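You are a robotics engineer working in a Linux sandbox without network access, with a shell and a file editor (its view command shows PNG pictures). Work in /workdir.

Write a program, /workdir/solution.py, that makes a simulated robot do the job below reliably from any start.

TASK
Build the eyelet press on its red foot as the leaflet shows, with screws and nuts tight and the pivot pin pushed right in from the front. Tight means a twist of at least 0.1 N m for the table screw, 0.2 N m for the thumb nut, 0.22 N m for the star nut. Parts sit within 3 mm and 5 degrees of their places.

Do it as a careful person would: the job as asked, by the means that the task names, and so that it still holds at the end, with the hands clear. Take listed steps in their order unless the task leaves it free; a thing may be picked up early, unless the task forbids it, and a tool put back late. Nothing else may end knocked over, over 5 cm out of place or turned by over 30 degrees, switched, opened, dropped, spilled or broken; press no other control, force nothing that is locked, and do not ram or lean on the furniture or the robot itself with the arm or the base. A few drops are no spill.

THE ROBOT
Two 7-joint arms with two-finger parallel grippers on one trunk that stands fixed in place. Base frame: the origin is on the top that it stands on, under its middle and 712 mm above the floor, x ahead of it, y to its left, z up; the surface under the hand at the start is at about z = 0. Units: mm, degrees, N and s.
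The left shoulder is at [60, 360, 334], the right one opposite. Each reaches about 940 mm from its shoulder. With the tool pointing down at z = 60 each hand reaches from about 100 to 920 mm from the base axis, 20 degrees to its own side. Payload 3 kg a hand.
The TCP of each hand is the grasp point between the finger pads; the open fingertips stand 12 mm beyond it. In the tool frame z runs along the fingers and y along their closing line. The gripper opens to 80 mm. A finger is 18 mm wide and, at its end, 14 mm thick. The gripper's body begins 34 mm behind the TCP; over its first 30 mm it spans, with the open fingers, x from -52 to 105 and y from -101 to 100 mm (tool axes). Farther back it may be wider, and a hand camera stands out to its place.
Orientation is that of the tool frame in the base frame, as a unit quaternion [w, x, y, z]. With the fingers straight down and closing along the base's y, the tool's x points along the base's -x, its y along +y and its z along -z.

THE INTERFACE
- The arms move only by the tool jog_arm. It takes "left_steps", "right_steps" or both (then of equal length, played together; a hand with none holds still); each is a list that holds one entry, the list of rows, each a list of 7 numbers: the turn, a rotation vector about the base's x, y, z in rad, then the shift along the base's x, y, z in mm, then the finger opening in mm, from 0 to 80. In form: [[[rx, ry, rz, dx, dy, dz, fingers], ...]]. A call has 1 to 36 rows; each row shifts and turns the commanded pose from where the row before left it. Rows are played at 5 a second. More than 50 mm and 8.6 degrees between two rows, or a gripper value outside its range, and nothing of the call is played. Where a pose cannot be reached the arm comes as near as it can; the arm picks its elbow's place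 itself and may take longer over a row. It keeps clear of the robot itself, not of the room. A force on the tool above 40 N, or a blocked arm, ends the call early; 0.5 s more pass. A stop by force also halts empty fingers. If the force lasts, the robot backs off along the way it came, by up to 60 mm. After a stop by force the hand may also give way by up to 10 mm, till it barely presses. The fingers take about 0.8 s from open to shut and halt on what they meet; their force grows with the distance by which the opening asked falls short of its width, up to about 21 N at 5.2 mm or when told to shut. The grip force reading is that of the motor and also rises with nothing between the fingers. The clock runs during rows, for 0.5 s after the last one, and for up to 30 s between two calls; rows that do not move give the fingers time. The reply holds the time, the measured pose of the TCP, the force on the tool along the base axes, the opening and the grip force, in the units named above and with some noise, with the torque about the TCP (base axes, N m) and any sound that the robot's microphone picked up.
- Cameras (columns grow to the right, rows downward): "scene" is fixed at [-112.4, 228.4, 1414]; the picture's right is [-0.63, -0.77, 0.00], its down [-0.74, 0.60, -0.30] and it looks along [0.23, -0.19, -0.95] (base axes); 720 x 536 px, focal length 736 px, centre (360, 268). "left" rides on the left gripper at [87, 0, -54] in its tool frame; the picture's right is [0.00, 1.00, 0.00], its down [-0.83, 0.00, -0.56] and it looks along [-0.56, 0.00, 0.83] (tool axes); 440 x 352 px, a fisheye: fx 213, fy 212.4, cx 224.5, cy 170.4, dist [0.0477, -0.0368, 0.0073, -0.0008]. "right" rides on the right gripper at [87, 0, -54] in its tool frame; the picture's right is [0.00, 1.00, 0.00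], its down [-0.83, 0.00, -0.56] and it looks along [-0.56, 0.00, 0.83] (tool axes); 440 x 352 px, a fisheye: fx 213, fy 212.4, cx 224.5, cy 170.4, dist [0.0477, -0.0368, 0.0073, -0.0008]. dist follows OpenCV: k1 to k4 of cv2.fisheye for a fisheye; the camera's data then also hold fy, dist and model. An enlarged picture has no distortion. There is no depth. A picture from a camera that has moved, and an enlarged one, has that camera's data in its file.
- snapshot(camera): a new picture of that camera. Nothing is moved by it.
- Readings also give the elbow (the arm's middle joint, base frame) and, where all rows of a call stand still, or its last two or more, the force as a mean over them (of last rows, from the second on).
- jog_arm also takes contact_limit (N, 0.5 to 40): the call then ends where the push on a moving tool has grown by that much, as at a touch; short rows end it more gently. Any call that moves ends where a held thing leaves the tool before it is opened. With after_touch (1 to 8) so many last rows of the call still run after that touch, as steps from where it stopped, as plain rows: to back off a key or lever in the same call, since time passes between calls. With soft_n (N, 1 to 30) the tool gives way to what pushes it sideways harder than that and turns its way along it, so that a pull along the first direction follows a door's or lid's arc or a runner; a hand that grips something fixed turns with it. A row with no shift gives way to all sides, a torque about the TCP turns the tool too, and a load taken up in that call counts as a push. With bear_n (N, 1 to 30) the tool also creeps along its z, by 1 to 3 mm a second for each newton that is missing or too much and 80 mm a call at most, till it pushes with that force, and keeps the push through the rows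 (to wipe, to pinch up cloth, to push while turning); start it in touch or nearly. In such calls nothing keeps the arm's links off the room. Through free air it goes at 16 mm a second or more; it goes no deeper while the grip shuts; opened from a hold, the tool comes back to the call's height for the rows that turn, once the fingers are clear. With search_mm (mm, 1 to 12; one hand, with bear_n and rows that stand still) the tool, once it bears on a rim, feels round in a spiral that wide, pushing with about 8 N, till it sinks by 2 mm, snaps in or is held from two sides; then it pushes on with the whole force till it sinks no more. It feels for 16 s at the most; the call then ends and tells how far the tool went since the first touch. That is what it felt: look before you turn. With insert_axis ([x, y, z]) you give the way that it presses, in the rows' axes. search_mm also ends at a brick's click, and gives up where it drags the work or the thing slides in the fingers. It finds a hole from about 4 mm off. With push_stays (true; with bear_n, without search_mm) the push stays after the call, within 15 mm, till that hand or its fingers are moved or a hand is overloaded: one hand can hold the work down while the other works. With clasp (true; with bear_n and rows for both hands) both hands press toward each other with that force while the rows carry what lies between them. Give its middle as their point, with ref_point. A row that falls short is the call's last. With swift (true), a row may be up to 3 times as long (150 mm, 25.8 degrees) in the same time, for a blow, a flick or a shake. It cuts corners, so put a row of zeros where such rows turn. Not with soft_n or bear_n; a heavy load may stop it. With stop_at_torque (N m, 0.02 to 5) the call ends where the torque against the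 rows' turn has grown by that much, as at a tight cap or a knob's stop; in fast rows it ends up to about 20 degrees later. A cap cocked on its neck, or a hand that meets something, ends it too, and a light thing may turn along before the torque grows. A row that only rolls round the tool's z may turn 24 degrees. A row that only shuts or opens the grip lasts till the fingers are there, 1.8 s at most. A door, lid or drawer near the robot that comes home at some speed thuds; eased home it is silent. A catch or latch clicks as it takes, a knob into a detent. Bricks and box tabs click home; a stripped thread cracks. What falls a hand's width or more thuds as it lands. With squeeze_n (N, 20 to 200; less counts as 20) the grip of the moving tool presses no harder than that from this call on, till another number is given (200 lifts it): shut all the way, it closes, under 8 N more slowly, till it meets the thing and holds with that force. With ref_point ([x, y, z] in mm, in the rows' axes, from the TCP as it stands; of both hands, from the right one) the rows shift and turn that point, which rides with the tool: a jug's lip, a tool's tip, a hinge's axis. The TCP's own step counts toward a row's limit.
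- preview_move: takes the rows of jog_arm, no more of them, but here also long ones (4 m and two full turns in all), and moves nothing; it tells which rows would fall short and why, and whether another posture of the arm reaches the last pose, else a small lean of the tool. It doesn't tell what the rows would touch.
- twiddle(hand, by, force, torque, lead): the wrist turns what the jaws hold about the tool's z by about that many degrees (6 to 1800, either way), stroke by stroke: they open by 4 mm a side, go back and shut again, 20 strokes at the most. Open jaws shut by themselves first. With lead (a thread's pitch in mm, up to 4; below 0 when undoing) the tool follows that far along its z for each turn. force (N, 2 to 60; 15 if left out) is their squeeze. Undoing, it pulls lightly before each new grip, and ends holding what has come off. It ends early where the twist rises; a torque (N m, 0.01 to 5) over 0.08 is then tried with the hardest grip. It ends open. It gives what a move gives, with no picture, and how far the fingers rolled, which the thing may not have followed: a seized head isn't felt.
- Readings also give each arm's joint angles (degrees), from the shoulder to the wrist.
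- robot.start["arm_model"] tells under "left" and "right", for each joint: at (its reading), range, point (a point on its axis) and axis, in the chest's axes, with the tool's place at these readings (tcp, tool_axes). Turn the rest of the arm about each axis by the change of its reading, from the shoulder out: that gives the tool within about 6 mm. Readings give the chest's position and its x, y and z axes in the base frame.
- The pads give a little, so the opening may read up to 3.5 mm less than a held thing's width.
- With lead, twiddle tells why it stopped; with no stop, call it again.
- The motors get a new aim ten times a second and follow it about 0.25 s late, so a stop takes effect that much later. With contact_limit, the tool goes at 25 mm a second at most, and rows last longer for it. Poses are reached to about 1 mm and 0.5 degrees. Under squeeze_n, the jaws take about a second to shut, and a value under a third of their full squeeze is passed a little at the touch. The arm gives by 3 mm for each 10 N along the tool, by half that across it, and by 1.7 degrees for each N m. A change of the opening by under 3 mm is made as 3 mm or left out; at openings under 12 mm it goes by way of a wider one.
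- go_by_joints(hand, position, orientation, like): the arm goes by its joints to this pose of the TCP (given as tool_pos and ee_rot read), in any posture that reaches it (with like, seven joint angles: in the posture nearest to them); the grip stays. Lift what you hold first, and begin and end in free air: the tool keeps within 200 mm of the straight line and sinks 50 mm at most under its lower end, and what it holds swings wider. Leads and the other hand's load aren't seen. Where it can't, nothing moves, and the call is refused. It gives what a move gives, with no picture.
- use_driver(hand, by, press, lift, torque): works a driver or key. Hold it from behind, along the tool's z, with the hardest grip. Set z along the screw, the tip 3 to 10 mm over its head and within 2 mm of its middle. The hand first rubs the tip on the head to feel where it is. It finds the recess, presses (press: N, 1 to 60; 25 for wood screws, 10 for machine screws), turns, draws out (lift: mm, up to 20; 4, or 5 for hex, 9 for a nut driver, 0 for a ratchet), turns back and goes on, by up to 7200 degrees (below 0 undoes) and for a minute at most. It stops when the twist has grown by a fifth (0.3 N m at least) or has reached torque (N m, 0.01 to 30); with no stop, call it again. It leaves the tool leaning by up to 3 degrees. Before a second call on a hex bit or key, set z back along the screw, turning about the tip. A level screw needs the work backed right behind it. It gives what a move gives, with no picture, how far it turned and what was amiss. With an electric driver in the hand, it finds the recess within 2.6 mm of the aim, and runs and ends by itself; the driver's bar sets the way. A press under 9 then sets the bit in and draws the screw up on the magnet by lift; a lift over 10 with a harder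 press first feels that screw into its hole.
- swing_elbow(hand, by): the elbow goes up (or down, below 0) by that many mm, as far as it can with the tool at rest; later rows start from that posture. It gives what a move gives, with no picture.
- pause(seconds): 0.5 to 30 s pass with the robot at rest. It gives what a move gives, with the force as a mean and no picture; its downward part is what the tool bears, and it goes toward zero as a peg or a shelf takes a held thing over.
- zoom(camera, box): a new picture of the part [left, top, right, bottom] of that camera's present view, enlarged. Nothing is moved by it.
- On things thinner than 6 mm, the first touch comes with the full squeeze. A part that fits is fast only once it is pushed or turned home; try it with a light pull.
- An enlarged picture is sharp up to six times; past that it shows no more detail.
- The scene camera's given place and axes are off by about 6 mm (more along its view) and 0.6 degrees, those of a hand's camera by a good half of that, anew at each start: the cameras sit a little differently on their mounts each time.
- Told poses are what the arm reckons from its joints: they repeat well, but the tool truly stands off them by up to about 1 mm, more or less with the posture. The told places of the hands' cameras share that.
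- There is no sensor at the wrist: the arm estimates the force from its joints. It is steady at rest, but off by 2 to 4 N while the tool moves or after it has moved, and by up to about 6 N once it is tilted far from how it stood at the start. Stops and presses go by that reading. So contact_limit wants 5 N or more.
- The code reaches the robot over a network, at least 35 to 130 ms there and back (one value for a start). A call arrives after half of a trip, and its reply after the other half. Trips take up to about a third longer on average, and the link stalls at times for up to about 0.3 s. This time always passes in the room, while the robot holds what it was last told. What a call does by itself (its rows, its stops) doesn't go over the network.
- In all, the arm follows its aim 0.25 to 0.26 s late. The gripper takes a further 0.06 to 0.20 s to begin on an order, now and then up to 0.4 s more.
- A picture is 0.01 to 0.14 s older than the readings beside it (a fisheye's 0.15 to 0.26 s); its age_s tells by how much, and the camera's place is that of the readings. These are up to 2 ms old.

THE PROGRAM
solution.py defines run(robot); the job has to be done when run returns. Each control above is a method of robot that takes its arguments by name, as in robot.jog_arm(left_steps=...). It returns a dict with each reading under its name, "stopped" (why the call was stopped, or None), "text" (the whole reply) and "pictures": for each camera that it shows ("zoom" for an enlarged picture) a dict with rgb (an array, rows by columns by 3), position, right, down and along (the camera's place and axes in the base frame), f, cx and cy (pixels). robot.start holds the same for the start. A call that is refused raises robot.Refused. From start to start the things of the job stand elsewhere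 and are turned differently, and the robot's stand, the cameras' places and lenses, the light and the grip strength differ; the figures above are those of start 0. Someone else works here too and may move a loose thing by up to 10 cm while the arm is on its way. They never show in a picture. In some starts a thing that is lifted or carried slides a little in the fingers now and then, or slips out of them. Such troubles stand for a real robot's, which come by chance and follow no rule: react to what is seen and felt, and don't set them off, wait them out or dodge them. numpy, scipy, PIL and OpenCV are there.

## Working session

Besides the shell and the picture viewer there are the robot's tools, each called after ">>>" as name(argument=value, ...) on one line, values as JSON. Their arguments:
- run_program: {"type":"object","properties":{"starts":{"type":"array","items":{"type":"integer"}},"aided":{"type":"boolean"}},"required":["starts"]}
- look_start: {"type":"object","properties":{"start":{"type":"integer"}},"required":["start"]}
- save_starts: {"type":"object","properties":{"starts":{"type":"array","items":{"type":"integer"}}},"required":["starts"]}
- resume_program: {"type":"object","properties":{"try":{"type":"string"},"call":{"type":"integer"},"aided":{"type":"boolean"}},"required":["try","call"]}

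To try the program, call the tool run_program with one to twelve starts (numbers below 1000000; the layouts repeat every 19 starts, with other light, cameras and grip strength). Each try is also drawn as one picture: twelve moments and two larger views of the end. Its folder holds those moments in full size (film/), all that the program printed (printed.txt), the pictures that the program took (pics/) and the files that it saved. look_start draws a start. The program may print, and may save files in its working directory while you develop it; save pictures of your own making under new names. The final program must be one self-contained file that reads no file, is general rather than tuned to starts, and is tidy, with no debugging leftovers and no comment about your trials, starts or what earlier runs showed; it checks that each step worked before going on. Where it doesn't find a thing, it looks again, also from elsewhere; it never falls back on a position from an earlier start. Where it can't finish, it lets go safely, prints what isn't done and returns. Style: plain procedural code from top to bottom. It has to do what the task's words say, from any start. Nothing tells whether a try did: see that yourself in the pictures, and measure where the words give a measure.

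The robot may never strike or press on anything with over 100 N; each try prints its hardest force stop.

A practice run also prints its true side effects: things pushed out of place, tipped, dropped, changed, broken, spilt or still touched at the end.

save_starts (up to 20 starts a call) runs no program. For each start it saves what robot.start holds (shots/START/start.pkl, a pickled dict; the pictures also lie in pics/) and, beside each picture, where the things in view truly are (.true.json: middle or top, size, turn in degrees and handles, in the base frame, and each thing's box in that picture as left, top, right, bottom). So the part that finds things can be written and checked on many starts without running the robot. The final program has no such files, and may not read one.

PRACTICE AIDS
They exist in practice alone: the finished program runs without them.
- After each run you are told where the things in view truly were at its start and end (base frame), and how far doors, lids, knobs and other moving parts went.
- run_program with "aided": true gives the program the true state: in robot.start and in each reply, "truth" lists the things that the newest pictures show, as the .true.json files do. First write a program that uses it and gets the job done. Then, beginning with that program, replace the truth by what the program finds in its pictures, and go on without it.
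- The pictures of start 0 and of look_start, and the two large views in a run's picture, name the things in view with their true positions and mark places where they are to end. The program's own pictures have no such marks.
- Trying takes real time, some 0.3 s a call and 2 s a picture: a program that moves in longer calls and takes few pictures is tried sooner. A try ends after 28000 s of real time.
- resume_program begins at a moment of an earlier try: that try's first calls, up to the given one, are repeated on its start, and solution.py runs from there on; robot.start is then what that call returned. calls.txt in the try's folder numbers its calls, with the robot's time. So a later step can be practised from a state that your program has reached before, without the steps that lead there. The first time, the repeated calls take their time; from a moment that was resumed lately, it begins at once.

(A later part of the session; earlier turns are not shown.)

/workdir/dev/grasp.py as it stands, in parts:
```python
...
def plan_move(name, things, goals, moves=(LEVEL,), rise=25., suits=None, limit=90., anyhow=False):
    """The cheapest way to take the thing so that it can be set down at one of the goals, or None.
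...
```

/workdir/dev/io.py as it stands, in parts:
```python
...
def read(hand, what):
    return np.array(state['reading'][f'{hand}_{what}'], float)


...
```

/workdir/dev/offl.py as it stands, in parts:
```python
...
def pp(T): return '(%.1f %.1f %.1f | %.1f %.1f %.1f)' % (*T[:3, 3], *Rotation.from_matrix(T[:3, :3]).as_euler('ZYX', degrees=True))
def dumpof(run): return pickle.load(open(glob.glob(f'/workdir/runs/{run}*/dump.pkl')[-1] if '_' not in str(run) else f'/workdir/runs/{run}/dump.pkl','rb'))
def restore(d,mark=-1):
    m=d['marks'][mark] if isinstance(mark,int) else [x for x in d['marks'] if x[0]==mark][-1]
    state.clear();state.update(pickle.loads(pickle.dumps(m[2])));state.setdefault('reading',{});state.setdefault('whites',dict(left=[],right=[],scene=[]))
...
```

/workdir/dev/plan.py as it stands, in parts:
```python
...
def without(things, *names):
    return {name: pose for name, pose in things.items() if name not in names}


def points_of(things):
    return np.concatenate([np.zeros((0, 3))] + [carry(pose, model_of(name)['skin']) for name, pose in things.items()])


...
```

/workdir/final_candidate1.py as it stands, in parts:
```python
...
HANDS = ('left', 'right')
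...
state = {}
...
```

```bash
cd /workdir && cat dev/plan.py dev/body.py
```

```text
BACK_WALL, SIDE_WALL_FROM_FAN, LEAST_SIDE_ROOM = 695., 440., 590.
ARM_MARGIN = 25.
# How much wider than a thing the fingers open.
PLAY = 12.


def kind(name):
    return name.rstrip('12')


def model_of(name):
    return MODELS[kind(name)]


def seat_of(name):
    base, seat, _ = SEATS[name]
    return state['things'][base] @ seat


def ball_of(name, pose):
    return ball_round(carry(pose, model_of(name)['skin']))


def without(things, *names):
    return {name: pose for name, pose in things.items() if name not in names}


def points_of(things):
    return np.concatenate([np.zeros((0, 3))] + [carry(pose, model_of(name)['skin']) for name, pose in things.items()])


def lowest(name, pose):
    return points_of({name: pose})[:, 2].min()


def grounded(name, pose):
    """The pose, shifted so that the thing rests on the top with its middle over the origin."""
    return frame(-np.r_[ball_of(name, pose)[:2], lowest(name, pose)]) @ pose


def level_at(point, things):
    """The height of the top at this place, or of the plate that lies there."""
    points = points_of({name: things[name] for name in ('tray', 'foot', 'table', 'arm') if name in things})
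    return points[(np.linalg.norm((points - point)[:, :2], axis=1) < 4) & (points[:, 2] < 29), 2].max(initial=0).round(1)


def thinned(points, gap):
    return points[np.unique(np.round(points / gap) @ [1, 1e3, 1e6], return_index=True)[1]]


def surroundings(things, others, floor=0.):
    """What an arm keeps clear of: things, walls, a level below it, the stand and the given balls of the other arm."""
    side = state['things']['fan'][1, 3] + SIDE_WALL_FROM_FAN if 'fan' in state['things'] else LEAST_SIDE_ROOM
    points = points_of(things)
    return dict(points=points, tree=cKDTree(np.r_[thinned(points, 6), [[0, 0, -1e3]]], leafsize=32), side=side,
                floor=floor, others=np.r_[STAND, BERTHS, others])


def other_arm(hand):
    return robot_balls(OTHER[hand], read(OTHER[hand], 'joint angles'), carried_balls(OTHER[hand]), ARM_MARGIN)


def ball_gaps(these, those):
    """Least gap between each row's balls and the others."""
    squares = (dot(these[..., :3], these[..., :3])[..., None] + dot(those[..., :3], those[..., :3])[..., None, :]
               - 2 * these[..., :3] @ np.swapaxes(those[..., :3], -1, -2))
    return (np.sqrt(np.maximum(squares, 0)) - these[..., 3:] - those[..., None, :, 3]).min((-1, -2))


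def room_gaps(balls, around):
    x, y, z, radius = np.moveaxis(balls, -1, 0)
    nearest = around['tree'].query(balls[..., :3], distance_upper_bound=105)[0]
    return (np.min([nearest, BACK_WALL - x, around['side'] - y, z - around['floor']], axis=0) - radius).min(-1)


def clearance(hand, joints, around, carried=None):
    """The free space round the arm in each posture; the hand and its load count if their balls are given."""
    poses, links = arm_balls(hand, joints)
    grip = carry_balls(poses, hand_balls(60) if carried is None else carried)
    outer = np.concatenate([links[:, 7:], grip], 1)
    counted = links[:, 7:] if carried is None else outer
    return np.min([room_gaps(counted, around), ball_gaps(counted, around['others']),
                   ball_gaps(outer[:, 9:], links[:, :6]), np.full(len(poses), 40)], axis=0)


def load_balls(name, hold):
    points = thinned(carry(hold, model_of(name)['skin']), 12)
    return np.c_[points, np.full(len(points), 8)]


def carried_balls(hand):
    balls = hand_balls(float(read(hand, 'width')))
    return np.r_[balls, load_balls(*state['held'][hand])] if hand in state['held'] else balls


def box_gap(pose, opening, points, radii=0.):
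    """The free space between the hand and points or balls, up to 15."""
    local, radii, gap = (points - pose[:3, 3]) @ pose[:3, :3], radii + np.zeros(len(points)), 15.
    near = (np.abs(local - [25, 0, -70]) - radii[:, None] < [100, 120, 105]).all(1)
    local, radii = local[near], radii[near]
    local[:, 1] = np.abs(local[:, 1])
    for low, high in hand_boxes(opening) if len(local) else ():
        outside = np.maximum(np.maximum(low - local, local - high), 0)
        gap = min(gap, (np.sqrt(dot(outside, outside)) - radii).min())
    return gap


def hand_heights(pose, opening):
    """The height of each of the hand's boxes over the top."""
    return pose[2, 3] + (hand_boxes(opening) * [pose[2, 0], -abs(pose[2, 1]), pose[2, 2]]).min(1).sum(1)


def hand_gap(pose, opening, balls):
    """The free space between the hand and the balls or the top; what lies under the fingertips doesn't count."""
    heights = hand_heights(pose, opening)
    if heights.min() < .5:
        return 0.
    balls = balls[balls[:, 2] + balls[:, 3] > min(heights[0] - .5, heights[1:].min() - 6)]
    return min(heights[3:].min(), box_gap(pose, opening, balls[:, :3], balls[:, 3]))


def hands_gap(*grips):
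    """The free space between two hands, each given by its pose and its width, while either comes or goes open."""
    gap = 15.
    for ((pose, width), (other, wide)), back in product((grips, grips[::-1]), (0, 20, 50)):
        gap = gap and min(gap, box_gap(pose @ frame((0, 0, -back)), width + PLAY, carry(other, hand_points(wide))))
    return gap


def awkwardness(hand, joints):
    level = np.abs(forward(hand, joints)[1]['axis4'][:, 2])
    cramped, bent_back = np.maximum(0, [22 - joint_room(joints), 15 - joints[:, 5]])
    return 12 * level ** 2 + (joints[:, 2] / 60) ** 2 + (cramped / 6) ** 2 + (bent_back / 7) ** 2


def posture_for(hand, poses, around, carried=None, near=None):
    """The cost and the joint angles (at the first pose) of the best posture that follows the poses freely."""
    chain = inverse(hand, poses[0])
    if not len(chain):
        return np.inf, None
    cost = awkwardness(hand, chain) + (0 if near is None else np.abs(chain - near).max(1) / 60)
    keep = np.argsort(cost)[:24:2]
    starts = chain = chain[keep]
    cost, gap = cost[keep], clearance(hand, starts, around, carried)
    worst = np.zeros(len(starts))
    for pose in poses[1:]:
        options = inverse(hand, pose)
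        if not len(options):
            return np.inf, None
        jumps = np.linalg.norm(chain[:, None] - options, axis=2)
        chain = options[jumps.argmin(1)]
        worst = np.maximum(worst, awkwardness(hand, chain) + np.maximum(0, jumps.min(1) - 50) / 5)
        gap = np.minimum(gap, clearance(hand, chain, around))
    cost = np.where(gap > 2, cost + worst + ((40 - gap) / 12) ** 2 + 4 * np.maximum(0, 12 - gap), np.inf)
    return cost.min(), starts[cost.argmin()]


def waypoints(hand, start, goal, around, detour):
    """Sets of postures to go by: none, then ones ever wider round the straight way, and at last those that the arm came by."""
    if not detour:
        yield []
    for spread in (10, 20, 35, 50):
        extra = start + state['chance'].uniform(-.1, 1.1, (8 * spread, 1)).clip(0, 1) * (goal - start)
        extra = extra + spread * (state['chance'].normal(size=extra.shape) * [1, .6, .6, .8, .6, .8, 1] - [0, .5, 0, .3, 0, 0, 0])
        extra = extra[joint_room(extra) > 6]
        if len(extra):
            yield extra[clearance(hand, extra, around, carried_balls(hand)) > 32]
    yield state['passed'][hand][-12:]


def route(hand, goal, around, detour):
    """Postures from the present one to the goal with free straight ways between them."""
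    start, carried = read(hand, 'joint angles'), carried_balls(hand)
    ends = clearance(hand, np.array([start, goal]), around, carried)
    for extra in waypoints(hand, start, goal, around, detour):
        nodes = np.array([start, goal, *extra])
        lengths = np.linalg.norm((nodes[:, None] - nodes) * [1, 1, 1, 1, .5, .5, .3], axis=2) + 15
        lengths[:2, :2] *= not detour
        free = set()
        for _ in range(120):
            before = dijkstra(lengths, indices=1, return_predecessors=True)[1]
            if before[0] < 0:
                break
            order = [0]
            while order[-1] != 1:
                order.append(before[order[-1]])
            for a, b in zip(order, order[1:]):
                if (a, b) not in free:
                    way = between(nodes[a], nodes[b], 4)
                    need = np.min([np.full(len(way), 22), *[gap - 3 + .3 * np.linalg.norm(way - end, axis=1)
                                                           for gap, end in zip(ends, (start, goal))]], axis=0)
                    if (clearance(hand, way, around, carried) < need).any():
                        lengths[a, b] = lengths[b, a] = 0
                        break
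                    free.add((a, b))
            else:
                return nodes[order[1:]]
    raise Blocked(f'no free way for the {hand} arm')


def go_by_joints(hand, posture):
    pose = forward(hand, posture)[0][0]
    stopped = ask('go_by_joints', hand=hand, position=pose[:3, 3].tolist(), like=posture.tolist(),
                  orientation=np.roll(Rotation.from_matrix(pose[:3, :3]).as_quat(), 1).tolist())['stopped']
    if stopped or not alike(tool(hand), pose, 15, 6):
        raise Blocked(f'the {hand} arm was stopped on its way')


def travel(hand, goal, floor=100.):
    """Takes the arm through free air to a posture. Where the robot refuses a stretch, it tries other ways, and then rows."""
    state['plans'].pop(hand, None)
    floor = min(floor, (carry_balls(tool(hand)[None], carried_balls(hand))[0] @ [0, 0, 1, -1]).min() - 12)
    around = surroundings(state['things'], other_arm(hand), floor)
    for refusals in range(10):
        try:
            for stop in route(hand, goal, around, refusals > 0):
                start = read(hand, 'joint angles')
                state['passed'][hand].append(start)
                count = int(np.ceil(((np.abs(stop - start) - 1) / [45, 45, 50, 50, 70, 70, 150]).max()))
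                for posture in np.linspace(start, stop, count + 1)[1:]:
                    go_by_joints(hand, posture)
            return
        except state['robot'].Refused:
            if refusals == 2:
                careful(hand, raised(tool(hand), 30), 2)
            for pose in forward(hand, between(read(hand, 'joint angles'), posture, 25)[1:])[0] if refusals > 3 else ():
                careful(hand, pose, 2)
    raise Blocked(f'the robot finds no way for the {hand} arm')


def rests(hand):
    """Postures in which an arm waits, high and folded."""
    around = surroundings(state['things'], np.zeros((0, 4)))
    options = np.array([[-turn, -30, 0, 115, 0, 95, 0] for turn in (45, 80, 0, -30)], float)
    return options[clearance(hand, options, around, hand_balls(80)) > 30]
def hand_boxes(opening):
    """The left half of a hand as boxes (low and high corners) in the tool frame: three of a finger, then the rest."""
    y = opening / 2
    return np.array([[[-10, y, -8], [10, y + 14, 12]], [[-10.5, y, -18], [10.5, y + 21, -8]],
                     [[-10.5, y, -34], [10.5, y + 27, -18]], [[-21, -102, -100], [21, 102, -33.3]],
                     [[-52, -17, -80], [-20, 17, -44]], [[20, -7, -100], [64, 7, -76]], [[64, -7, -95], [78, 7, -69]],
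                     [[75, -15, -85], [94, 15, -47]], [[94, -15, -85], [101, 15, -52]], [[101, -15, -85], [107, 15, -57]],
                     [[-44, -44, -160], [44, 44, -100]]])


def hand_points(opening):
    grid = np.mgrid[0:1:5j, 0:1:13j, 0:1:5j].reshape(3, -1).T
    points = np.concatenate([low + grid * (high - low) for low, high in hand_boxes(opening)])
    return np.r_[points, points * [1, -1, 1]]


def hand_balls(opening):
    y = opening / 2
    return np.array([*[[0, side * (y + 8), 2, 15] for side in (1, -1)], *[[0, side * (y + 13), -20, 20] for side in (1, -1)],
                     *[[0, place, height, 29] for place in (-82, -50, -17, 17, 50, 82) for height in (-53, -82)],
                     [-36, 0, -62, 28], [50, 0, -86, 20], [91, 0, -66, 28], [0, 0, -125, 52]])


def carry_balls(poses, balls):
    placed = np.tile(np.asarray(balls, float), (len(poses), 1, 1))
    placed[..., :3] = placed[..., :3] @ poses[:, :3, :3].transpose(0, 2, 1) + poses[:, None, :3, 3]
    return placed


def arm_balls(hand, joints):
    """Tool poses, and balls (x, y, z, radius) that cover the links from the shoulder to the wrist."""
    poses, s = forward(hand, joints)
    shoulder, z = SHOULDER[hand] + 0 * s['top'], poses[:, :3, 2]
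    balls = [(shoulder + way * s['axis2'], 82) for way in (-68, 0, 68)]
    balls += [(shoulder + way * s['upper'], 64) for way in (70, 140, 210, 270)]
    balls += [(s['elbow'] + way * s['axis4'], 64) for way in (-52, 0, 52)]
    balls += [(s['root'] + way * s['fore'] + aside * MIRROR[hand][0] * s['axis6'], radius) for way, aside, radius in
              ((60, 0, 64), (125, 5, 62), (190, 35, 56), (255, 66, 46), (320, 76, 46), (384, 76, 56), (384, 0, 58))]
    balls += [(s['knuckle'] + way * z, 54) for way in (-35, 10, 55)]
    return poses, np.stack([np.c_[centre, np.full(len(z), radius)] for centre, radius in balls], 1)


COLUMNS = np.array([[60 + x, side * 360, z, radius] for side in (1, -1) for x, z, radius in
                    ((0, 30, 80), (-70, 45, 94), (0, 110, 68), (0, 180, 66), (0, 250, 68))])
STAND = np.array([*[[19 - .222 * z, 0, z, 28] for z in range(130, 800, 30)], *[[-130, y, 860, 90] for y in (-50, 50)],
                  [0, 0, 8, 46], [0, 0, 55, 36], *[[x, 0, 100, 36] for x in (-100, -65, -30, 5)], *COLUMNS])
# The robot keeps itself out of a zone round each arm's column: balls that cover it, and its radius at some heights.
BERTHS = np.array([[65, side * 354, z, radius] for side in (1, -1) for z, radius in ((55, 99), (125, 99), (190, 86), (250, 88))])
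BERTH_HEIGHTS, BERTH_RADII = (26, 32, 152, 158, 280), (82, 94, 94, 68, 90)


def berth_gap(pose, opening):
    x, y, z = carry(pose, hand_points(opening)).T
    return (np.hypot(x - 65, np.abs(y) - 354) - np.interp(z, BERTH_HEIGHTS, BERTH_RADII)).min()


def robot_balls(hand, joints, carried, margin=0):
    poses, links = arm_balls(hand, joints)
    return np.r_[links[0] + [0, 0, 0, margin], carry_balls(poses, carried)[0]]
```

```bash
cd /workdir && cat dev/handle.py dev/change.py
```

```text
BACKED_OFF = frame((0, 0, -90))


def confirm(name, views, spread=(3, .2, .01, 2)):
    """Sets a thing's pose by the views if they bear it out. Gives None if it isn't in sight."""
    if not views:
        return None
    pose, score, sight = settle(name, state['things'][name], views, spread)
    if score > .25 and sight > .1:
        state['things'][name] = pose
        return True
    return False if sight > .3 else None


def seen_shift(hand, base, point):
    """How the hand's camera sees a standing thing shifted from its noted pose, near a point on it."""
    pose = state['things'][base]
    return settle(base, pose, pictures(hand, point, 50) + regard(hand, base, pose), (1, .1, .01, .3))[0] @ inv(pose)


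def go_to_top(plan):
    hand, other = plan['hand'], OTHER[plan['hand']]
    state['tried'] = hand, plan['place'] @ plan['grip']
    if np.abs(plan['wait'] - read(other, 'joint angles')).max() > 10:
        try:
            travel(other, plan['wait'])
        except Trouble:
            park(hand)
            travel(other, plan['wait'])
    travel(hand, plan['joints'])
    state['plans'][hand] = plan
    careful(hand, plan['top'], 2)


def careful(hand, target, rest=0, limit=10):
    """Moves the tool along a straight line on which it should meet nothing."""
    for _ in range(2):
        stopped = glide(hand, target, 5, rest, contact_limit=limit)
        if stopped:
            raise Blocked(f'the {hand} hand was stopped: {stopped}')
        if alike(tool(hand), target, 4, 3):
            return
    raise Blocked(f'the {hand} hand fell short')


def go_in(plan, bend):
    for pose in [*plan['corners'], bend]:
        careful(plan['hand'], pose, 2)


def go_out(plan):
    for pose in [*plan['corners'], plan['top']]:
        careful(plan['hand'], pose, 2, 15)


def advance(hand, way, distance, limit=7, step=2):
    """Moves the tool along a direction till it touches, by that distance at the most."""
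    count = int(np.ceil(max(distance, 1) / step))
    return jog(hand, [[0, 0, 0, *way * distance / count]] * count + [STILL], contact_limit=limit)


def holder(name):
    return next((hand for hand, (held, _) in state['held'].items() if held == name), None)


def fit_hold(hand, views, spread):
    """How the thing sits in the fingers, as the views show it, and the score. The spread's z is the way down."""
    name, hold = state['held'][hand]
    pose = tool(hand)
    plumb = pose @ frame(tilt=np.degrees(np.arctan2(-pose[2, 0], -pose[2, 2])))
    seen, score, sight = settle(name, pose @ hold, views, spread, about=plumb)
    return inv(pose) @ seen, score * (sight > .15)


def see_hold(hand, views, spread=(1, .4, .1, .3, .5, .5)):
    state['held'][hand] = state['held'][hand][0], fit_hold(hand, views, spread)[0]


def slipped_out(hand):
    return hand in state['held'] and abs(read(hand, 'width') - state['width'][hand]) > 5


def check_hold(hand, more=(), pressed=False):
    """Makes sure that the thing is still held, and sees whether it has slid; it hardly slides up unless it was pressed on something."""
    name, hold = state['held'][hand]
    if slipped_out(hand):
        raise Trouble(f'the {name} has left the fingers')
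    views = regard(hand, name, tool(hand) @ hold) + list(more)
    slid, score = fit_hold(hand, views, (.7, .3, 6, .3, 2.5, .3))
    risen = tool(hand)[2, :3] @ (slid @ inv(hold))[:3, 3] > 2
    lead = .18 if risen and not pressed else .06 if alike(slid, hold, 3, 181) else .03
    if not alike(slid, hold, 1.2, 2) and score > fit_hold(hand, views, (.5, .3, .2, .3, .5, .3))[1] + lead:
        log('SLID', name, pp(slid @ inv(hold)))
        state['held'][hand] = name, slid
    return views


def meeting(name, grips):
    """A pose in the air at which both hands can have these grips on the thing, and their postures just before it."""
    around, (left, right), options = surroundings(state['things'], np.zeros((0, 4)), 100.), map(grips.get, HANDS), []
    across, squared = unit((right - left)[:3, 2]), np.eye(4)
    ahead = unit(np.cross(across, .01 * left[:3, 0] - (left + right)[:3, 2]))
    squared[:3, :3] = ahead, across, np.cross(ahead, across)
    for y, tilt, z, x, yaw, roll in product((0, -120, 120), (0, 40, -40, 90, -90), (330, 420, 250), (400, 330, 260), (0, 25, -25), (0, 20, -20)):
        pose = frame((x, y, z), yaw, 0, roll) @ frame(tilt=tilt) @ squared @ frame((left + right)[:3, 3] / -2)
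        ways = {hand: pose @ grip @ np.array([BACKED_OFF, LEVEL]) for hand, grip in grips.items()}
        balls = {hand: np.concatenate(carry_balls(way, np.r_[hand_balls(60), [[0, 0, -200, 70]]])) for hand, way in ways.items()}
        every = np.concatenate([load_balls(name, pose), *balls.values()])
        if min(room_gaps(every, around), ball_gaps(every, STAND)) > 30:
            costs, postures = zip(*[posture_for(hand, ways[hand], dict(around, others=np.r_[around['others'], balls[OTHER[hand]]]))
                                    for hand in HANDS])
            options.append((sum(costs), pose, dict(zip(HANDS, postures))))
            if min(map(first, options)) < len(options) / 6:
                break
    cost, pose, postures = min(options, key=first, default=(np.inf, None, None))
    if cost == np.inf:
        raise Trouble(f'no room to pass the {name} from hand to hand')
    log('meeting', cost, len(options), *postures.values())
    return pose, postures


def hand_over(giver, grip, width):
    """Passes the held thing to the other hand, which takes it with the given grip."""
    taker, name, own = OTHER[giver], state['held'][giver][0], inv(state['held'][giver][1])
    pose, postures = meeting(name, {giver: own, taker: grip})
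    set_fingers(taker, width + PLAY)
    park(taker)
    for hand in (giver, taker):
        travel(hand, postures[hand])
    careful(giver, pose @ own, 2)
    see_hold(giver, check_hold(giver, regard(taker, name, pose)), (1.5, .5, 1.5, 1, 2, 1))
    target = tool(giver) @ state['held'][giver][1] @ grip
    try:
        careful(taker, target @ frame((0, 0, -40)))
        line_up(taker, target @ frame((0, 0, -40)), .5)
        careful(taker, target, 2)
        set_fingers(taker, 0)
        if abs(read(taker, 'width') + 1 - width) > 5:
            raise Trouble(f'the second hand missed the {name}')
    except Trouble:
        set_fingers(taker, width + PLAY)
        careful(taker, target @ BACKED_OFF, 2)
        raise
    state['held'][taker], state['width'][taker] = (name, inv(grip)), float(read(taker, 'width'))
    del state['held'][giver]
    set_fingers(giver, state['width'][giver] + 1 + PLAY)
    careful(giver, tool(giver) @ BACKED_OFF, 2, 15)
    see_hold(taker, check_hold(taker, regard(giver, name, pose)), (1, .5, 1, 1, 2, 1))
    park(giver)


def come_over(name, plan):
    """Takes the hand to just above the thing, looking at it on the way; gives how far it is from where it was noted."""
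    hand, before = plan['hand'], state['things'][name]
    go_to_top(plan)
    views = regard(hand, name, before)
    verdicts = [confirm(name, views)]
    if False not in verdicts:
        go_in(plan, state['things'][name] @ inv(before) @ plan['bend'])
        close = regard(hand, name, state['things'][name])
        verdicts.append(confirm(name, close))
    if False in verdicts or True not in verdicts:
        doubt(name)
        raise Trouble(f'the {name} is not where it was')
    if name in LYING:
        confirm(name, views + close, (1.5, 2, 1, 1))
    shift = state['things'][name] @ inv(before)
    line_up(hand, shift @ plan['bend'], .6)
    return shift


def take(name, plan):
    """Picks the thing up and lifts it to where the arm can travel."""
    hand = plan['hand']
    set_fingers(hand, plan['width'] + PLAY)
    shift = come_over(name, plan)
    target = shift @ plan['place'] @ plan['grip']
    advance(hand, -UP, tool(hand)[2, 3] - target[2, 3])
    if not alike(tool(hand), target, 2.5, 2):
        doubt(name)
        raise Blocked(f'the fingers met something at the {name}')
    set_fingers(hand, 0)
    if read(hand, 'width') < 2.5 or abs(read(hand, 'width') + 1 - plan['width']) > 3.5 and not plan['anyhow']:
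        set_fingers(hand, plan['width'] + PLAY)
        doubt(name)
        raise Blocked(f'the fingers missed the {name}')
    off = inv(tool(hand)) @ target
    state['held'][hand] = name, frame(off[:3, 3] * [1, 0, 1], tilt=np.degrees(off[0, 2])) @ inv(plan['grip'])
    state['width'][hand] = float(read(hand, 'width'))
    state['homes'].setdefault(name, state['things'][name])
    forget(name)
    see_hold(hand, regard(hand, name, all_things()[name]))
    careful(hand, shift @ plan['bend'], limit=25)
    go_out(plan)
    if 'then' in plan:
        hand_over(hand, *plan['then'])


def bring(hand, goals, moves=(LEVEL,), rise=25.):
    """Carries the held thing to the given height over one of the goals; gives the plan."""
    name, hold = state['held'][hand]
    plan = reach(hand, name, goals, inv(hold), state['width'][hand], scenes_for(hand, state['things']), moves, rise, spare=2)
    if not plan:
        raise NoWay(f'no way to set the {name} down as it is held')
    go_to_top(plan)
    check_hold(hand)
    go_in(plan, plan['bend'] @ hold @ inv(state['held'][hand][1]))
    return plan


def let_go(hand):
    name, hold = state['held'].pop(hand)
    state['things'][name] = tool(hand) @ hold
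    set_fingers(hand, min(80., state['width'][hand] + 1 + PLAY))


def withdraw(plan, name):
    """Takes the open hand away and gives its pictures of the thing from the way."""
    hand = plan['hand']
    careful(hand, raised(tool(hand), plan['bend'][2, 3] - tool(hand)[2, 3]), 2, 15)
    views = regard(hand, name, state['things'][name])
    go_out(plan)
    return views + regard(hand, name, state['things'][name])


def set_down(hand, goals):
    """Stands the held thing on the top, at one of the goals."""
    plan, name = bring(hand, goals), state['held'][hand][0]
    advance(hand, -UP, (tool(hand) @ state['held'][hand][1] - plan['place'])[2, 3] + 3, 6)
    let_go(hand)
    state['things'][name][2, 3] = plan['place'][2, 3]
    if confirm(name, withdraw(plan, name), (3, .2, .01, 7)) is False:
        forget(name)
        raise Trouble(f'the {name} did not stay where it was put')


def in_holder(name):
    """Whether the part still sits in its own holder in the tray."""
    return name in TRAY_PLACES and name not in state['trail']


def plan_aside(name, things, limit, serves=bool):
    """A way to lift the thing to a free place that serves, or None. One that has been lost may also be moved just as it lies."""
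    for anyhow in () if in_holder(name) else (False, True)[:1 + (name in state['trail'])]:
        goals = free_places(name, things, anyhow)
        for _ in range(5):
            plan = plan_move(name, things, goals, limit=limit, anyhow=anyhow)
            if not plan:
                break
            if serves({**things, name: plan['goal']}):
                return plan
            goals = [row for row in goals if not any(alike(row[1], pose, 1, 1) for _, pose in equals(name, plan['goal']))] or goals
    return None


def put_aside(hand, wanted=()):
    """Sets the held thing down where it is wanted or else at any free place, upright if it can be."""
    name = state['held'][hand][0]
    set_down(hand, [*wanted, *[(cost + 30 + 15 * lying, place) for lying in (False, True)
                               for cost, place in free_places(name, state['things'], lying)]])


def look_again(name):
    search(name, [])
    if name not in state['things']:
        raise Trouble(f'the {name} is not where it was left')


def set_aside(name, limit, serves=bool):
    """Gets the thing to where there is more room, if that can be done within the limit of cost."""
    plan = plan_aside(name, state['things'], limit, serves)
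    if plan:
        take(name, plan)
        put_aside(holder(name), [(0, plan['goal'])])
        if plan['anyhow']:
            forget(name)
            look_again(name)
    return bool(plan)


def push_aside(name, limit):
    """Pushes a thing that has been lost away from what it lies against, if that can be done within the limit of cost."""
    plan = name in state['trail'] and plan_push(name, state['things'], limit)
    if plan:
        hand, way = plan['hand'], plan['way']
        set_fingers(hand, 0)
        start = come_over(name, plan) @ plan['place'] @ plan['grip']
        careful(hand, start, 2, 7)
        advance(hand, way, plan['length'] + 5, 9)
        state['things'][name] = frame(way * max(0, (tool(hand) - start)[:3, 3] @ way - 5)) @ state['things'][name]
        forget(name)
        careful(hand, start, 2, 15)
        careful(hand, plan['bend'], 2, 15)
        go_out(plan)
        set_fingers(hand, 60.)
        look_again(name)
    return bool(plan)


def make_room(name, goals, limit, serves):
    """Sets aside a part that keeps the hands from this thing or from its goal, if there is one."""
    things = state['things']
    own = cKDTree(np.concatenate([points_of({name: pose}) for _, pose in [(0, things[name]), *goals[:1]]]))
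    near = {other: own.query(points_of({other: pose}))[0].min() for other, pose in without(things, name, *state['placed']).items()
            if other in SEATS and not in_holder(other)}
    for count in (1, 2):
        for one, *more in combinations(sorted((other for other in near if near[other] < 120), key=near.get)[:4], count):
            def freed(layout):
                return serves(without(layout, *more))
            if freed(without(things, one)) and set_aside(one, limit, freed):
                return True
    return False


def fetch(name, goals, moves=(LEVEL,), rise=25., suits=None):
    """Takes the thing so that it can be set down at one of the goals; gives the hand. Easy ways come first."""
    if name not in state['things']:
        raise Trouble(f'the {name} is not to be found')
    for limit in (36, 55, 100):
        def plan_for(things):
            return plan_move(name, things, goals, moves, rise, suits, limit)

        def any_plan_for(things):
            return plan_for(things) or plan_aside(name, things, limit, plan_for)
        for _ in range(4):
            plan = plan_for(state['things'])
            if plan:
                take(name, plan)
                return holder(name)
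            if not (set_aside(name, limit, plan_for)
                    or limit > 36 and (push_aside(name, limit) or make_room(name, goals, limit, any_plan_for))):
                break
    if not in_holder(name):
        doubt(name)
    raise Trouble(f'no way to take the {name}')
# The top, as a grid of points 2 mm apart.
GRID = np.moveaxis(np.mgrid[-60:690:2., -880:660:2., 0:1][..., 0], 0, -1)
LEAST_CHANGE = .05


def from_scene(views):
    return [view for view in views if view['camera'] == 'scene']


def top_map(views):
    """The tone in which the scene camera shows each cell of the grid; not a number where it has no view."""
    tones = np.full(GRID.shape, np.nan, np.float32)
    for view in from_scene(views):
        pixels = np.float32(project(view, carry(inv(eye_of(view)), GRID)))
        shown = ((pixels > 3) & (pixels < view['size'] - 3)).all(2)
        tones[shown] = cv2.remap(cv2.GaussianBlur(view['tone'], (0, 0), 1.5), pixels - .5, None, cv2.INTER_LINEAR)[shown]
    return tones


def change_map(views):
    """How far the scene camera shows the surroundings of each cell changed since the first look; not a number where it can't tell."""
    tones, before = top_map(views), state['first map']
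    shared = np.isfinite(tones - before).all(2)
    tones -= np.median((tones - before)[shared], axis=0) if shared.any() else 0
    change = np.nan_to_num(np.maximum(tones - cv2.dilate(before, None), cv2.erode(before, None) - tones).max(2))
    return np.where(shared, cv2.dilate(cv2.erode(change, np.ones((2, 2))), np.ones((7, 7))), np.nan)


def cells_behind(points):
    """The cells of the grid that the scene camera has behind these points."""
    eye = (state['lens']['scene']['place'] @ state['mount']['scene'])[:3, 3]
    cells = (eye + (points - eye) * eye[2] / (eye[2] - points[:, 2:]) - GRID[0, 0])[:, :2] / 2
    return tuple(np.clip(np.round(cells).astype(int), 0, np.subtract(GRID.shape[:2], 1)).T)


def novelty(name, pose, views, changes):
    """1 if the scene camera shows a change where the thing would be, -1 if it shows none, 0 if it can't tell."""
    points = points_of({name: pose})[::5]
    for view in best_views(pose, from_scene(views), name):
        shown = ~hidden(carry(inv(eye_of(view)), points), np.zeros(3), screened(view, name, pose, all_things())['blockers'])
        if shown.mean() > .3 and not alike(pose, state['first seen'].get(name, pose), 5, 181):
            return np.median(np.nan_to_num(np.sign(changes[cells_behind(points[shown])] - LEAST_CHANGE)))
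    return 0


def new_spots(name, views, changes):
    """Rows of a score and a pose of the thing, for each changed spot that is not the old or the new place of a thing."""
    before, now, known = state['first seen'], all_things(), np.zeros(changes.shape, np.uint8)
    still = [other for other in before if other in now and alike(before[other], now[other], 2, 2)]
    for layout in (before, now):
        known[cells_behind(points_of(without(layout, *still)))] = 1
    known = cv2.dilate(known, np.ones((9, 9))) > 0
    patches = cv2.connectedComponents(np.uint8(changes > LEAST_CHANGE))[1]
    count, spots = cv2.connectedComponents(cv2.morphologyEx(np.uint8((patches > 0) & ~known), cv2.MORPH_OPEN, np.ones((7, 7))))
    size, rows = np.prod(np.sort(np.ptp(model_of(name)['skin'], axis=0))[1:] + 10) / 4, []
    for spot in (spots == label for label in range(1, count)):
        pose, alone = frame(GRID[spot].mean(0)) @ grounded(name, LEVEL), not np.isin(patches[spot], patches[known]).any()
        if novelty(name, pose, views, changes) > 0:
            view = best_views(pose, from_scene(views), name)[0]
            pixels = np.clip(project(view, carry(inv(eye_of(view)), GRID[spot])).astype(int), 0, view['size'] - 1)
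            tint = np.quantile(colour_match(name, colours_of(view, pixels)), .93)
            rows.append((min(np.median(changes[spot]), .25) * (1 + tint + alone) - .1 * abs(np.log(spot.sum() / size)), pose))
    return rows
```

```bash
cd /workdir && cat > tmp/t134.py <<'E'
exec(open('/workdir/dev/offl.py').read())
for run in ('073_start134',)+tuple(os.path.basename(x) for x in glob.glob('/workdir/runs/*_start115')+glob.glob('/workdir/runs/*_start96')):
    try:
        d=dumpof(run); restore(d,'run_down thumb')
    except Exception as e:
        print(run,e); continue
    print(run)
    for n in ('foot','leaflet','fan','tube','arm','tray','spring','collar','star','lever','driver'): print('  ',n,pp(state['things'][n]))
d=dumpof('073_start134'); restore(d,'run_down thumb')
state['reading']={h+'_joint angles':[-45,-30,0,115,0,95,0] for h in HANDS}
T=state['things']
for other in without(T,'tube'):
    g=cKDTree(points_of({other:T[other]})).query(points_of({'tube':T['tube']}))[0].min()
    if g<200: print(other,g)
for drop in (None,'leaflet','fan','arm'):
    p=plan_move('tube',without(T,drop),[],limit=100)
    print(drop, p and (p['hand'],p['total']))
E
python tmp/t134.py; grep -n "truly\|tube" runs/073_start134/*.txt | grep -v "log.txt" | head; ls runs/073_start134
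```

```text
073_start134
   foot (334.7 65.7 -0.0 | -89.9 0.0 0.0)
   leaflet (457.8 3.4 0.9 | -5.4 0.0 -0.0)
   fan (455.2 449.4 -1.1 | 8.6 -0.0 -0.0)
   tube (544.3 243.6 0.0 | 31.5 0.0 -0.0)
   arm (349.1 244.4 0.0 | -68.8 -0.0 0.0)
   tray (345.0 -243.0 0.0 | -89.9 0.0 0.0)
   spring (280.6 177.8 0.0 | -0.1 0.0 0.0)
   collar (260.6 366.5 0.0 | 0.0 0.0 -0.0)
   star (219.2 -266.9 0.0 | 9.4 -0.0 0.0)
   lever (471.1 -352.8 12.2 | -155.6 -1.4 0.3)
   driver (240.5 40.3 13.1 | -103.0 3.0 -0.0)
065_start115 list index out of range
044_start96 list index out of range
047_start96 [Errno 2] No such file or directory: '/workdir/runs/047_start96/dump.pkl'
045_start96 list index out of range
043_start96 list index out of range
042_start96
   foot (334.0 65.1 -0.0 | -90.1 0.0 0.0)
   leaflet (454.0 -4.2 2.0 | -4.0 0.0 0.0)
   fan (455.5 448.2 -0.3 | 8.7 -0.0 -0.0)
   tube (545.1 240.1 0.0 | 31.3 0.0 -0.0)
   arm (349.7 242.1 0.0 | -69.1 -0.0 -0.0)
   tray (343.4 -245.0 0.0 | -90.2 0.0 0.0)
   spring (281.5 176.1 0.0 | -0.1 -0.0 0.0)
   collar (262.0 364.8 0.0 | -0.0 0.0 -0.0)
   star (217.2 -267.9 0.0 | 4.6 0.0 0.0)
   lever (468.7 -355.3 11.4 | -155.9 -1.4 0.7)
   driver (234.5 41.8 11.8 | -101.0 3.2 -0.2)
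046_start96 list index out of range
foot 198.40530967834545
fan 107.71371886879169
leaflet 30.92445002222876
arm 146.68201375403368
None None
leaflet ('right', np.float64(1.0985874014195272))
fan ('left', np.float64(17.598129982850367))
arm None
runs/073_start134/printed.txt:2:tube: no way to take the tube
runs/073_start134/printed.txt:3:tube: no way to take the tube
runs/073_start134/printed.txt:4:tube: no way to take the tube
runs/073_start134/printed.txt:5:tube: no way to take the tube
runs/073_start134/printed.txt:6:tube: no way to take the tube
runs/073_start134/printed.txt:7:tube: no way to take the tube
runs/073_start134/printed.txt:8:tube: no way to take the tube
runs/073_start134/printed.txt:9:tube: no way to take the tube
runs/073_start134/printed.txt:10:tube: no way to take the tube
runs/073_start134/printed.txt:11:not done: mount tube
calls.txt
dump.pkl
film
film.png
log.txt
pics
printed.txt
solution.py
```

```bash
cd /workdir && for r in runs/*_start20 runs/*_start39 runs/*_start96 runs/*_start115 runs/*_start1; do [ -f $r/log.txt ] && echo $r && grep -h "plan_move tube" $r/log.txt | head -2 | sed -E 's/\[\[0.*firm at [0-9a-fx]+>//' | cut -c1-400; done; cat dev/parts.py | sed -n 1,84p
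```

```text
runs/036_start39
runs/042_start96
[2241 3709s] plan_move tube <dict>  36  -> None cpu 1.3
[2241 3709s] plan_move tube <dict> <32> {limit=36 anyhow=False} -> None cpu 1.4
runs/043_start96
runs/044_start96
runs/045_start96
runs/046_start96
runs/065_start115
SIDEWAYS, OTHER_SIDE, LENGTHWAYS = frame(roll=90), frame(roll=-90), frame(tilt=90)
SHEET, CAGE = frame(tilt=-63.2), frame((0, 0, 265), tilt=-90)
CHEEK = [[34.3, 22], [66.3, 22], [66.3, 71], [59.3, 78], [41.3, 78], [34.3, 71]]
STAR = disc(2, sides=48) * (17.25 + 1.93 * np.cos(np.arange(48) * np.pi / 4))[:, None]
MODELS = dict(
    foot=build(prism(oblong(194, 84, 50, 0, 12), 1, 19), prism(oblong(190, 80, 50), 19, 20, ''), hole(disc(10.3), 20),
               *[hole(disc(5.8, x), 20) for x in (-28, 28)],
               *[prism(disc(10.4, x, side * y), 20, 24.3, 't', weight=.3) for x, y in ((-33, 35), (137, 31)) for side in (1, -1)],
               prism(disc(6.1, 63), 20, 40.4, 's'), prism(oblong(20, 20, 117), 20, 98.5, 'bs', weight=2),
               prism(oblong(16.5, 16.5, 117), 98.5, 101.7, 't'), prism(disc(8, 117), 101.7, 121.2, 's'), gap=4),
    tray=build(prism(oblong(199, 148), 0, 8, 'tb'), prism(oblong(90.7, 32, -50, 52, 4), 8, 17.5, 't'),
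               prism(oblong(32, 32, 22.2, 52, 4), 8, 19.8, 't'), hole(disc(10.4, 22.2, 52), 19.8),
               prism(oblong(32, 32, 72.1, 52, 4), 8, 37.5, 't'), prism(oblong(11.7, 23.8, -24), 8, 13, 't'),
               *[prism(oblong(7.3, 6, x, y), 8, 20.5, 't') for x in (61.5, 78) for y in (-36.5, -50.3)], gap=5),
    leaflet=build(prism(oblong(54, 123, 46, -134, 7), -1, 0, 't', SHEET, 2), prism(oblong(297, 420, 148.5), -2, 0, 't', SHEET),
                  *[hole(oblong(88, 80, 141 + 88 * row, 80 * column), 0, SHEET, .5) for row in (0, 1) for column in range(-2, 3)],
                  *[hole(oblong(88, width, 53, y), 0, SHEET, .5) for width, y in ((80, 160), (160, 40), (160, -120))], gap=10),
    fan=build(prism(disc(40, 10, -75), 40, 42, '', CAGE),
              *lathed(CAGE, (-5, 200, ''), (28, 268, '')), prism(disc(268), 28, 38, 't', CAGE, 3),
              *lathed(CAGE, (38, 268, ''), (73, 185, 't'), (81, 90, 't')),
              prism(disc(100), -110, -5, '', CAGE), prism(disc(205, -10), 0, 22, 't'),
              prism(disc(60, 40), 22, 220, ''), prism(disc(70, -62), 22, 55, ''), gap=12),
    driver=build(*lathed(LENGTHWAYS, (-25, 24.8, ''), (-8, 25.5, 'bs'), (-3, 23, 's'), (0, 16, 'st')),
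                 *lathed(LENGTHWAYS, (-103, 18, ''), (-100, 26, 'bs'), (-95, 31, 's'), (-88, 32.5, 'st'), (-58, 32.5, 's'),
                         (-40, 29.5, 's'), (-25, 24.8, 's')),
                 prism(disc(6), 0, 86, 'st', LENGTHWAYS), *lathed(LENGTHWAYS, (86, 5.6, ''), (97, 5.4, 's'), (101, 1.5, 's'))),
    table=build(prism(oblong(80, 54, corner=4.2), 0, 8), hole(disc(10.9), 8), *[hole(disc(6.65, x), 8) for x in (-28, 28)]),
    screw=build(prism(disc(11), 18, 21.3), prism(disc(5.9), 1, 18, 's'), prism(disc(9), 21.3, 22, ''), prism(disc(4), 0, 1, ''), gap=2),
    anvil=build(prism(disc(20), 20.5, 30), prism(disc(9.8), 0, 20.5, 's'), prism(disc(5), 30, 34, 't', weight=.3)),
    guide=build(prism(oblong(36, 48, corner=2), 0, 10), prism(oblong(5, 48, -15.5), 10, 18, 'ts'), hole(disc(6.6, 4), 10)),
    thumb=build(prism(disc(25.8), 6.8, 16), prism(disc(15), 0, 6.8, 'bs'), hole(disc(6.3), 16)),
    tube=build(prism(oblong(32, 32, corner=3.4), 0, 60), hole(oblong(20.9, 20.9), 60)),
    arm=build(prism(oblong(156, 34, 59, 0, 7.8), 0, 21.6), hole(oblong(20.6, 20.6, 117), 21.6), hole(disc(13), 22),
              prism(disc(30.9, sides=12), 21.6, 24.6, 't'), prism(CHEEK, 6.7, 12.7, at=SIDEWAYS),
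              prism(CHEEK, -12.7, -6.7, at=SIDEWAYS), prism(oblong(3, 13.4, 35.8), 22, 56.9, 't'),
              hole(disc(8.8, 50.3, 65), 12.7, SIDEWAYS), hole(disc(8.8, 50.3, -65), 12.7, OTHER_SIDE)),
    spring=build(prism(disc(22.2), .5, 24.5), hole(disc(15), 24.5), prism(disc(19), 0, .5, '')),
    collar=build(prism(disc(32), 0, 8), hole(disc(9), 8)),
    ram=build(prism(disc(22), 79.5, 88), prism(disc(11.8), 0, 79.5, 's')),
    star=build(prism(STAR, 5, 16), prism(disc(18), 0, 5, 'bs'), hole(disc(8.5), 16)),
    lever=build(prism(disc(17.6), -130, -76, 'bs', LENGTHWAYS), prism(oblong(64, 11.8, -44), -7, 7, 'tb'),
                prism([[-8, -12], [8, -12], [12, -8], [12, 8], [8, 12], [-8, 12], [-12, 8], [-12, -8]], -5.9, 5.9, at=SIDEWAYS),
                hole(disc(9), 5.9, SIDEWAYS), hole(disc(9), 5.9, OTHER_SIDE)),
    pin=build(prism(disc(19), 0, 12, at=SIDEWAYS), prism(disc(8), -36, 0, 's', SIDEWAYS)),
)
NEUTRAL = (-.05, .03)
COLOURS = dict(leaflet=((-1.3, -.4), (.15, .7), (.02, .3)), fan=((-.7, .2), (-.7, -.15), (-.2, .05)),
               foot=((-1.3, -.7), (.4, .7), (.15, .35)), arm=((-1.35, -.7), (.35, .65), (.12, .3)),
               tray=((-.9, -.2), (.55, 1.1), (-.25, -.05)), driver=((-.9, -.2), (-.8, -.3), (-.05, .2)),
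               table=((-.95, -.4), (0, .18), NEUTRAL), collar=((-.95, -.4), (0, .18), NEUTRAL),
               screw=((-1, -.2), (0, .25), NEUTRAL), ram=((-.9, -.2), (0, .2), NEUTRAL),
               guide=((-.6, .3), (0, .22), NEUTRAL), spring=((-1.3, -.6), (-.55, -.25), (-.03, .08)),
               anvil=((-1.15, -.4), (.6, 1.15), (-.27, -.1)), thumb=((-1.15, -.4), (.6, 1.15), (-.27, -.1)),
               pin=((-.8, -.2), (.9, 1.3), (-.45, -.28)), tube=((-1.6, -.8), (-.08, .1), NEUTRAL),
               star=((-1.6, -.85), (-.08, .1), NEUTRAL), lever=((-1.7, -.95), (-.08, .1), NEUTRAL))
# The guide is as pale as the top, so it is also told by its hole: the middles of the two mouths, and the way along z that they face.
DARK_HOLES = dict(guide=[((4, 0, 10), 1), ((4, 0, 0), -1)])
LEVEL, ALL_ROUND = np.eye(4), range(0, 360, 4)
# The poses of things that are the right way up, and the yaws in which they are looked for.
UPRIGHT = dict(foot=[(LEVEL, ALL_ROUND)], tray=[(LEVEL, ALL_ROUND)], leaflet=[(LEVEL, range(-20, 21, 2))],
               fan=[(LEVEL, range(-30, 51, 5))], driver=[(frame((0, 0, 12.3), tilt=3.5), range(0, 360, 3))],
               table=[(LEVEL, range(0, 180, 6))], guide=[(LEVEL, range(0, 360, 9))], tube=[(LEVEL, range(0, 90, 10))],
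               arm=[(LEVEL, ALL_ROUND)], star=[(LEVEL, range(0, 60, 12))], anvil=[(LEVEL, [0]), (frame((0, 0, 8)), [0])],
               lever=[(frame((0, 0, height), tilt=-1.3), ALL_ROUND) for height in (12.3, 20.3)],
               pin=[(frame((0, 0, 9.4), roll=-8.7), range(0, 360, 10))],
               **{name: [(LEVEL, [0])] for name in ('thumb', 'spring', 'collar', 'screw', 'ram')})
# The tilts and rolls in which parts may come to rest when they fall.
FALLEN = dict(screw=[(81.5, 0), (55, 0), (180, 0)], anvil=[(76, 0), (90, 0), (152, 0)], thumb=[(51.5, 0), (90, 0), (180, 0)],
              guide=[(90, 0), (-90, 0), (14.5, 180), (0, 90), (0, -90)], tube=[(90, 0)], arm=[(0, 92), (0, -92)], spring=[(90, 0)],
              ram=[(86.3, 0), (180, 0)], star=[(0, 90), (180, 0)], lever=[(2, 90)], pin=[(0, 90)])
# These lie on their sides, at a height and a slope that have to be seen.
LYING = ('lever', 'driver')
# The axes of round things.
AXES = dict(driver=0, pin=1, **dict.fromkeys(('screw', 'anvil', 'thumb', 'spring', 'collar', 'ram'), 2))
# The score from which a thing counts as found, where it isn't the usual one.
SURE = dict(leaflet=.28, fan=.28, tray=.28, driver=.27)
# The leaflet's order: what each part sits on, its seat there, and how far before the seat it first meets something.
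SEATS = dict(table=('foot', frame((0, 0, 20)), 0), screw1=('foot', frame((-28, 0, 16)), 12), screw2=('foot', frame((28, 0, 16)), 12),
             anvil=('foot', frame((0, 0, 7.5)), 20.5), guide=('foot', frame((59, 0, 20)), 20.5),
             thumb=('foot', frame((63, 0, 30)), 10.5), tube=('foot', frame((117, 0, 20)), 101.5),
             arm=('foot', frame((0, 0, 80)), 41.5), spring=('arm', frame((0, 0, 22)), 3),
             collar=('foot', frame((117, 0, 102)), 19.5), ram=('arm', frame((0, 0, -31.5)), 79.5),
             star=('foot', frame((117, 0, 110)), 11.5), lever=('arm', frame((50.3, 0, 65)), 25),
             pin=('arm', frame((50.3, -12.7, 65)), 36))
```

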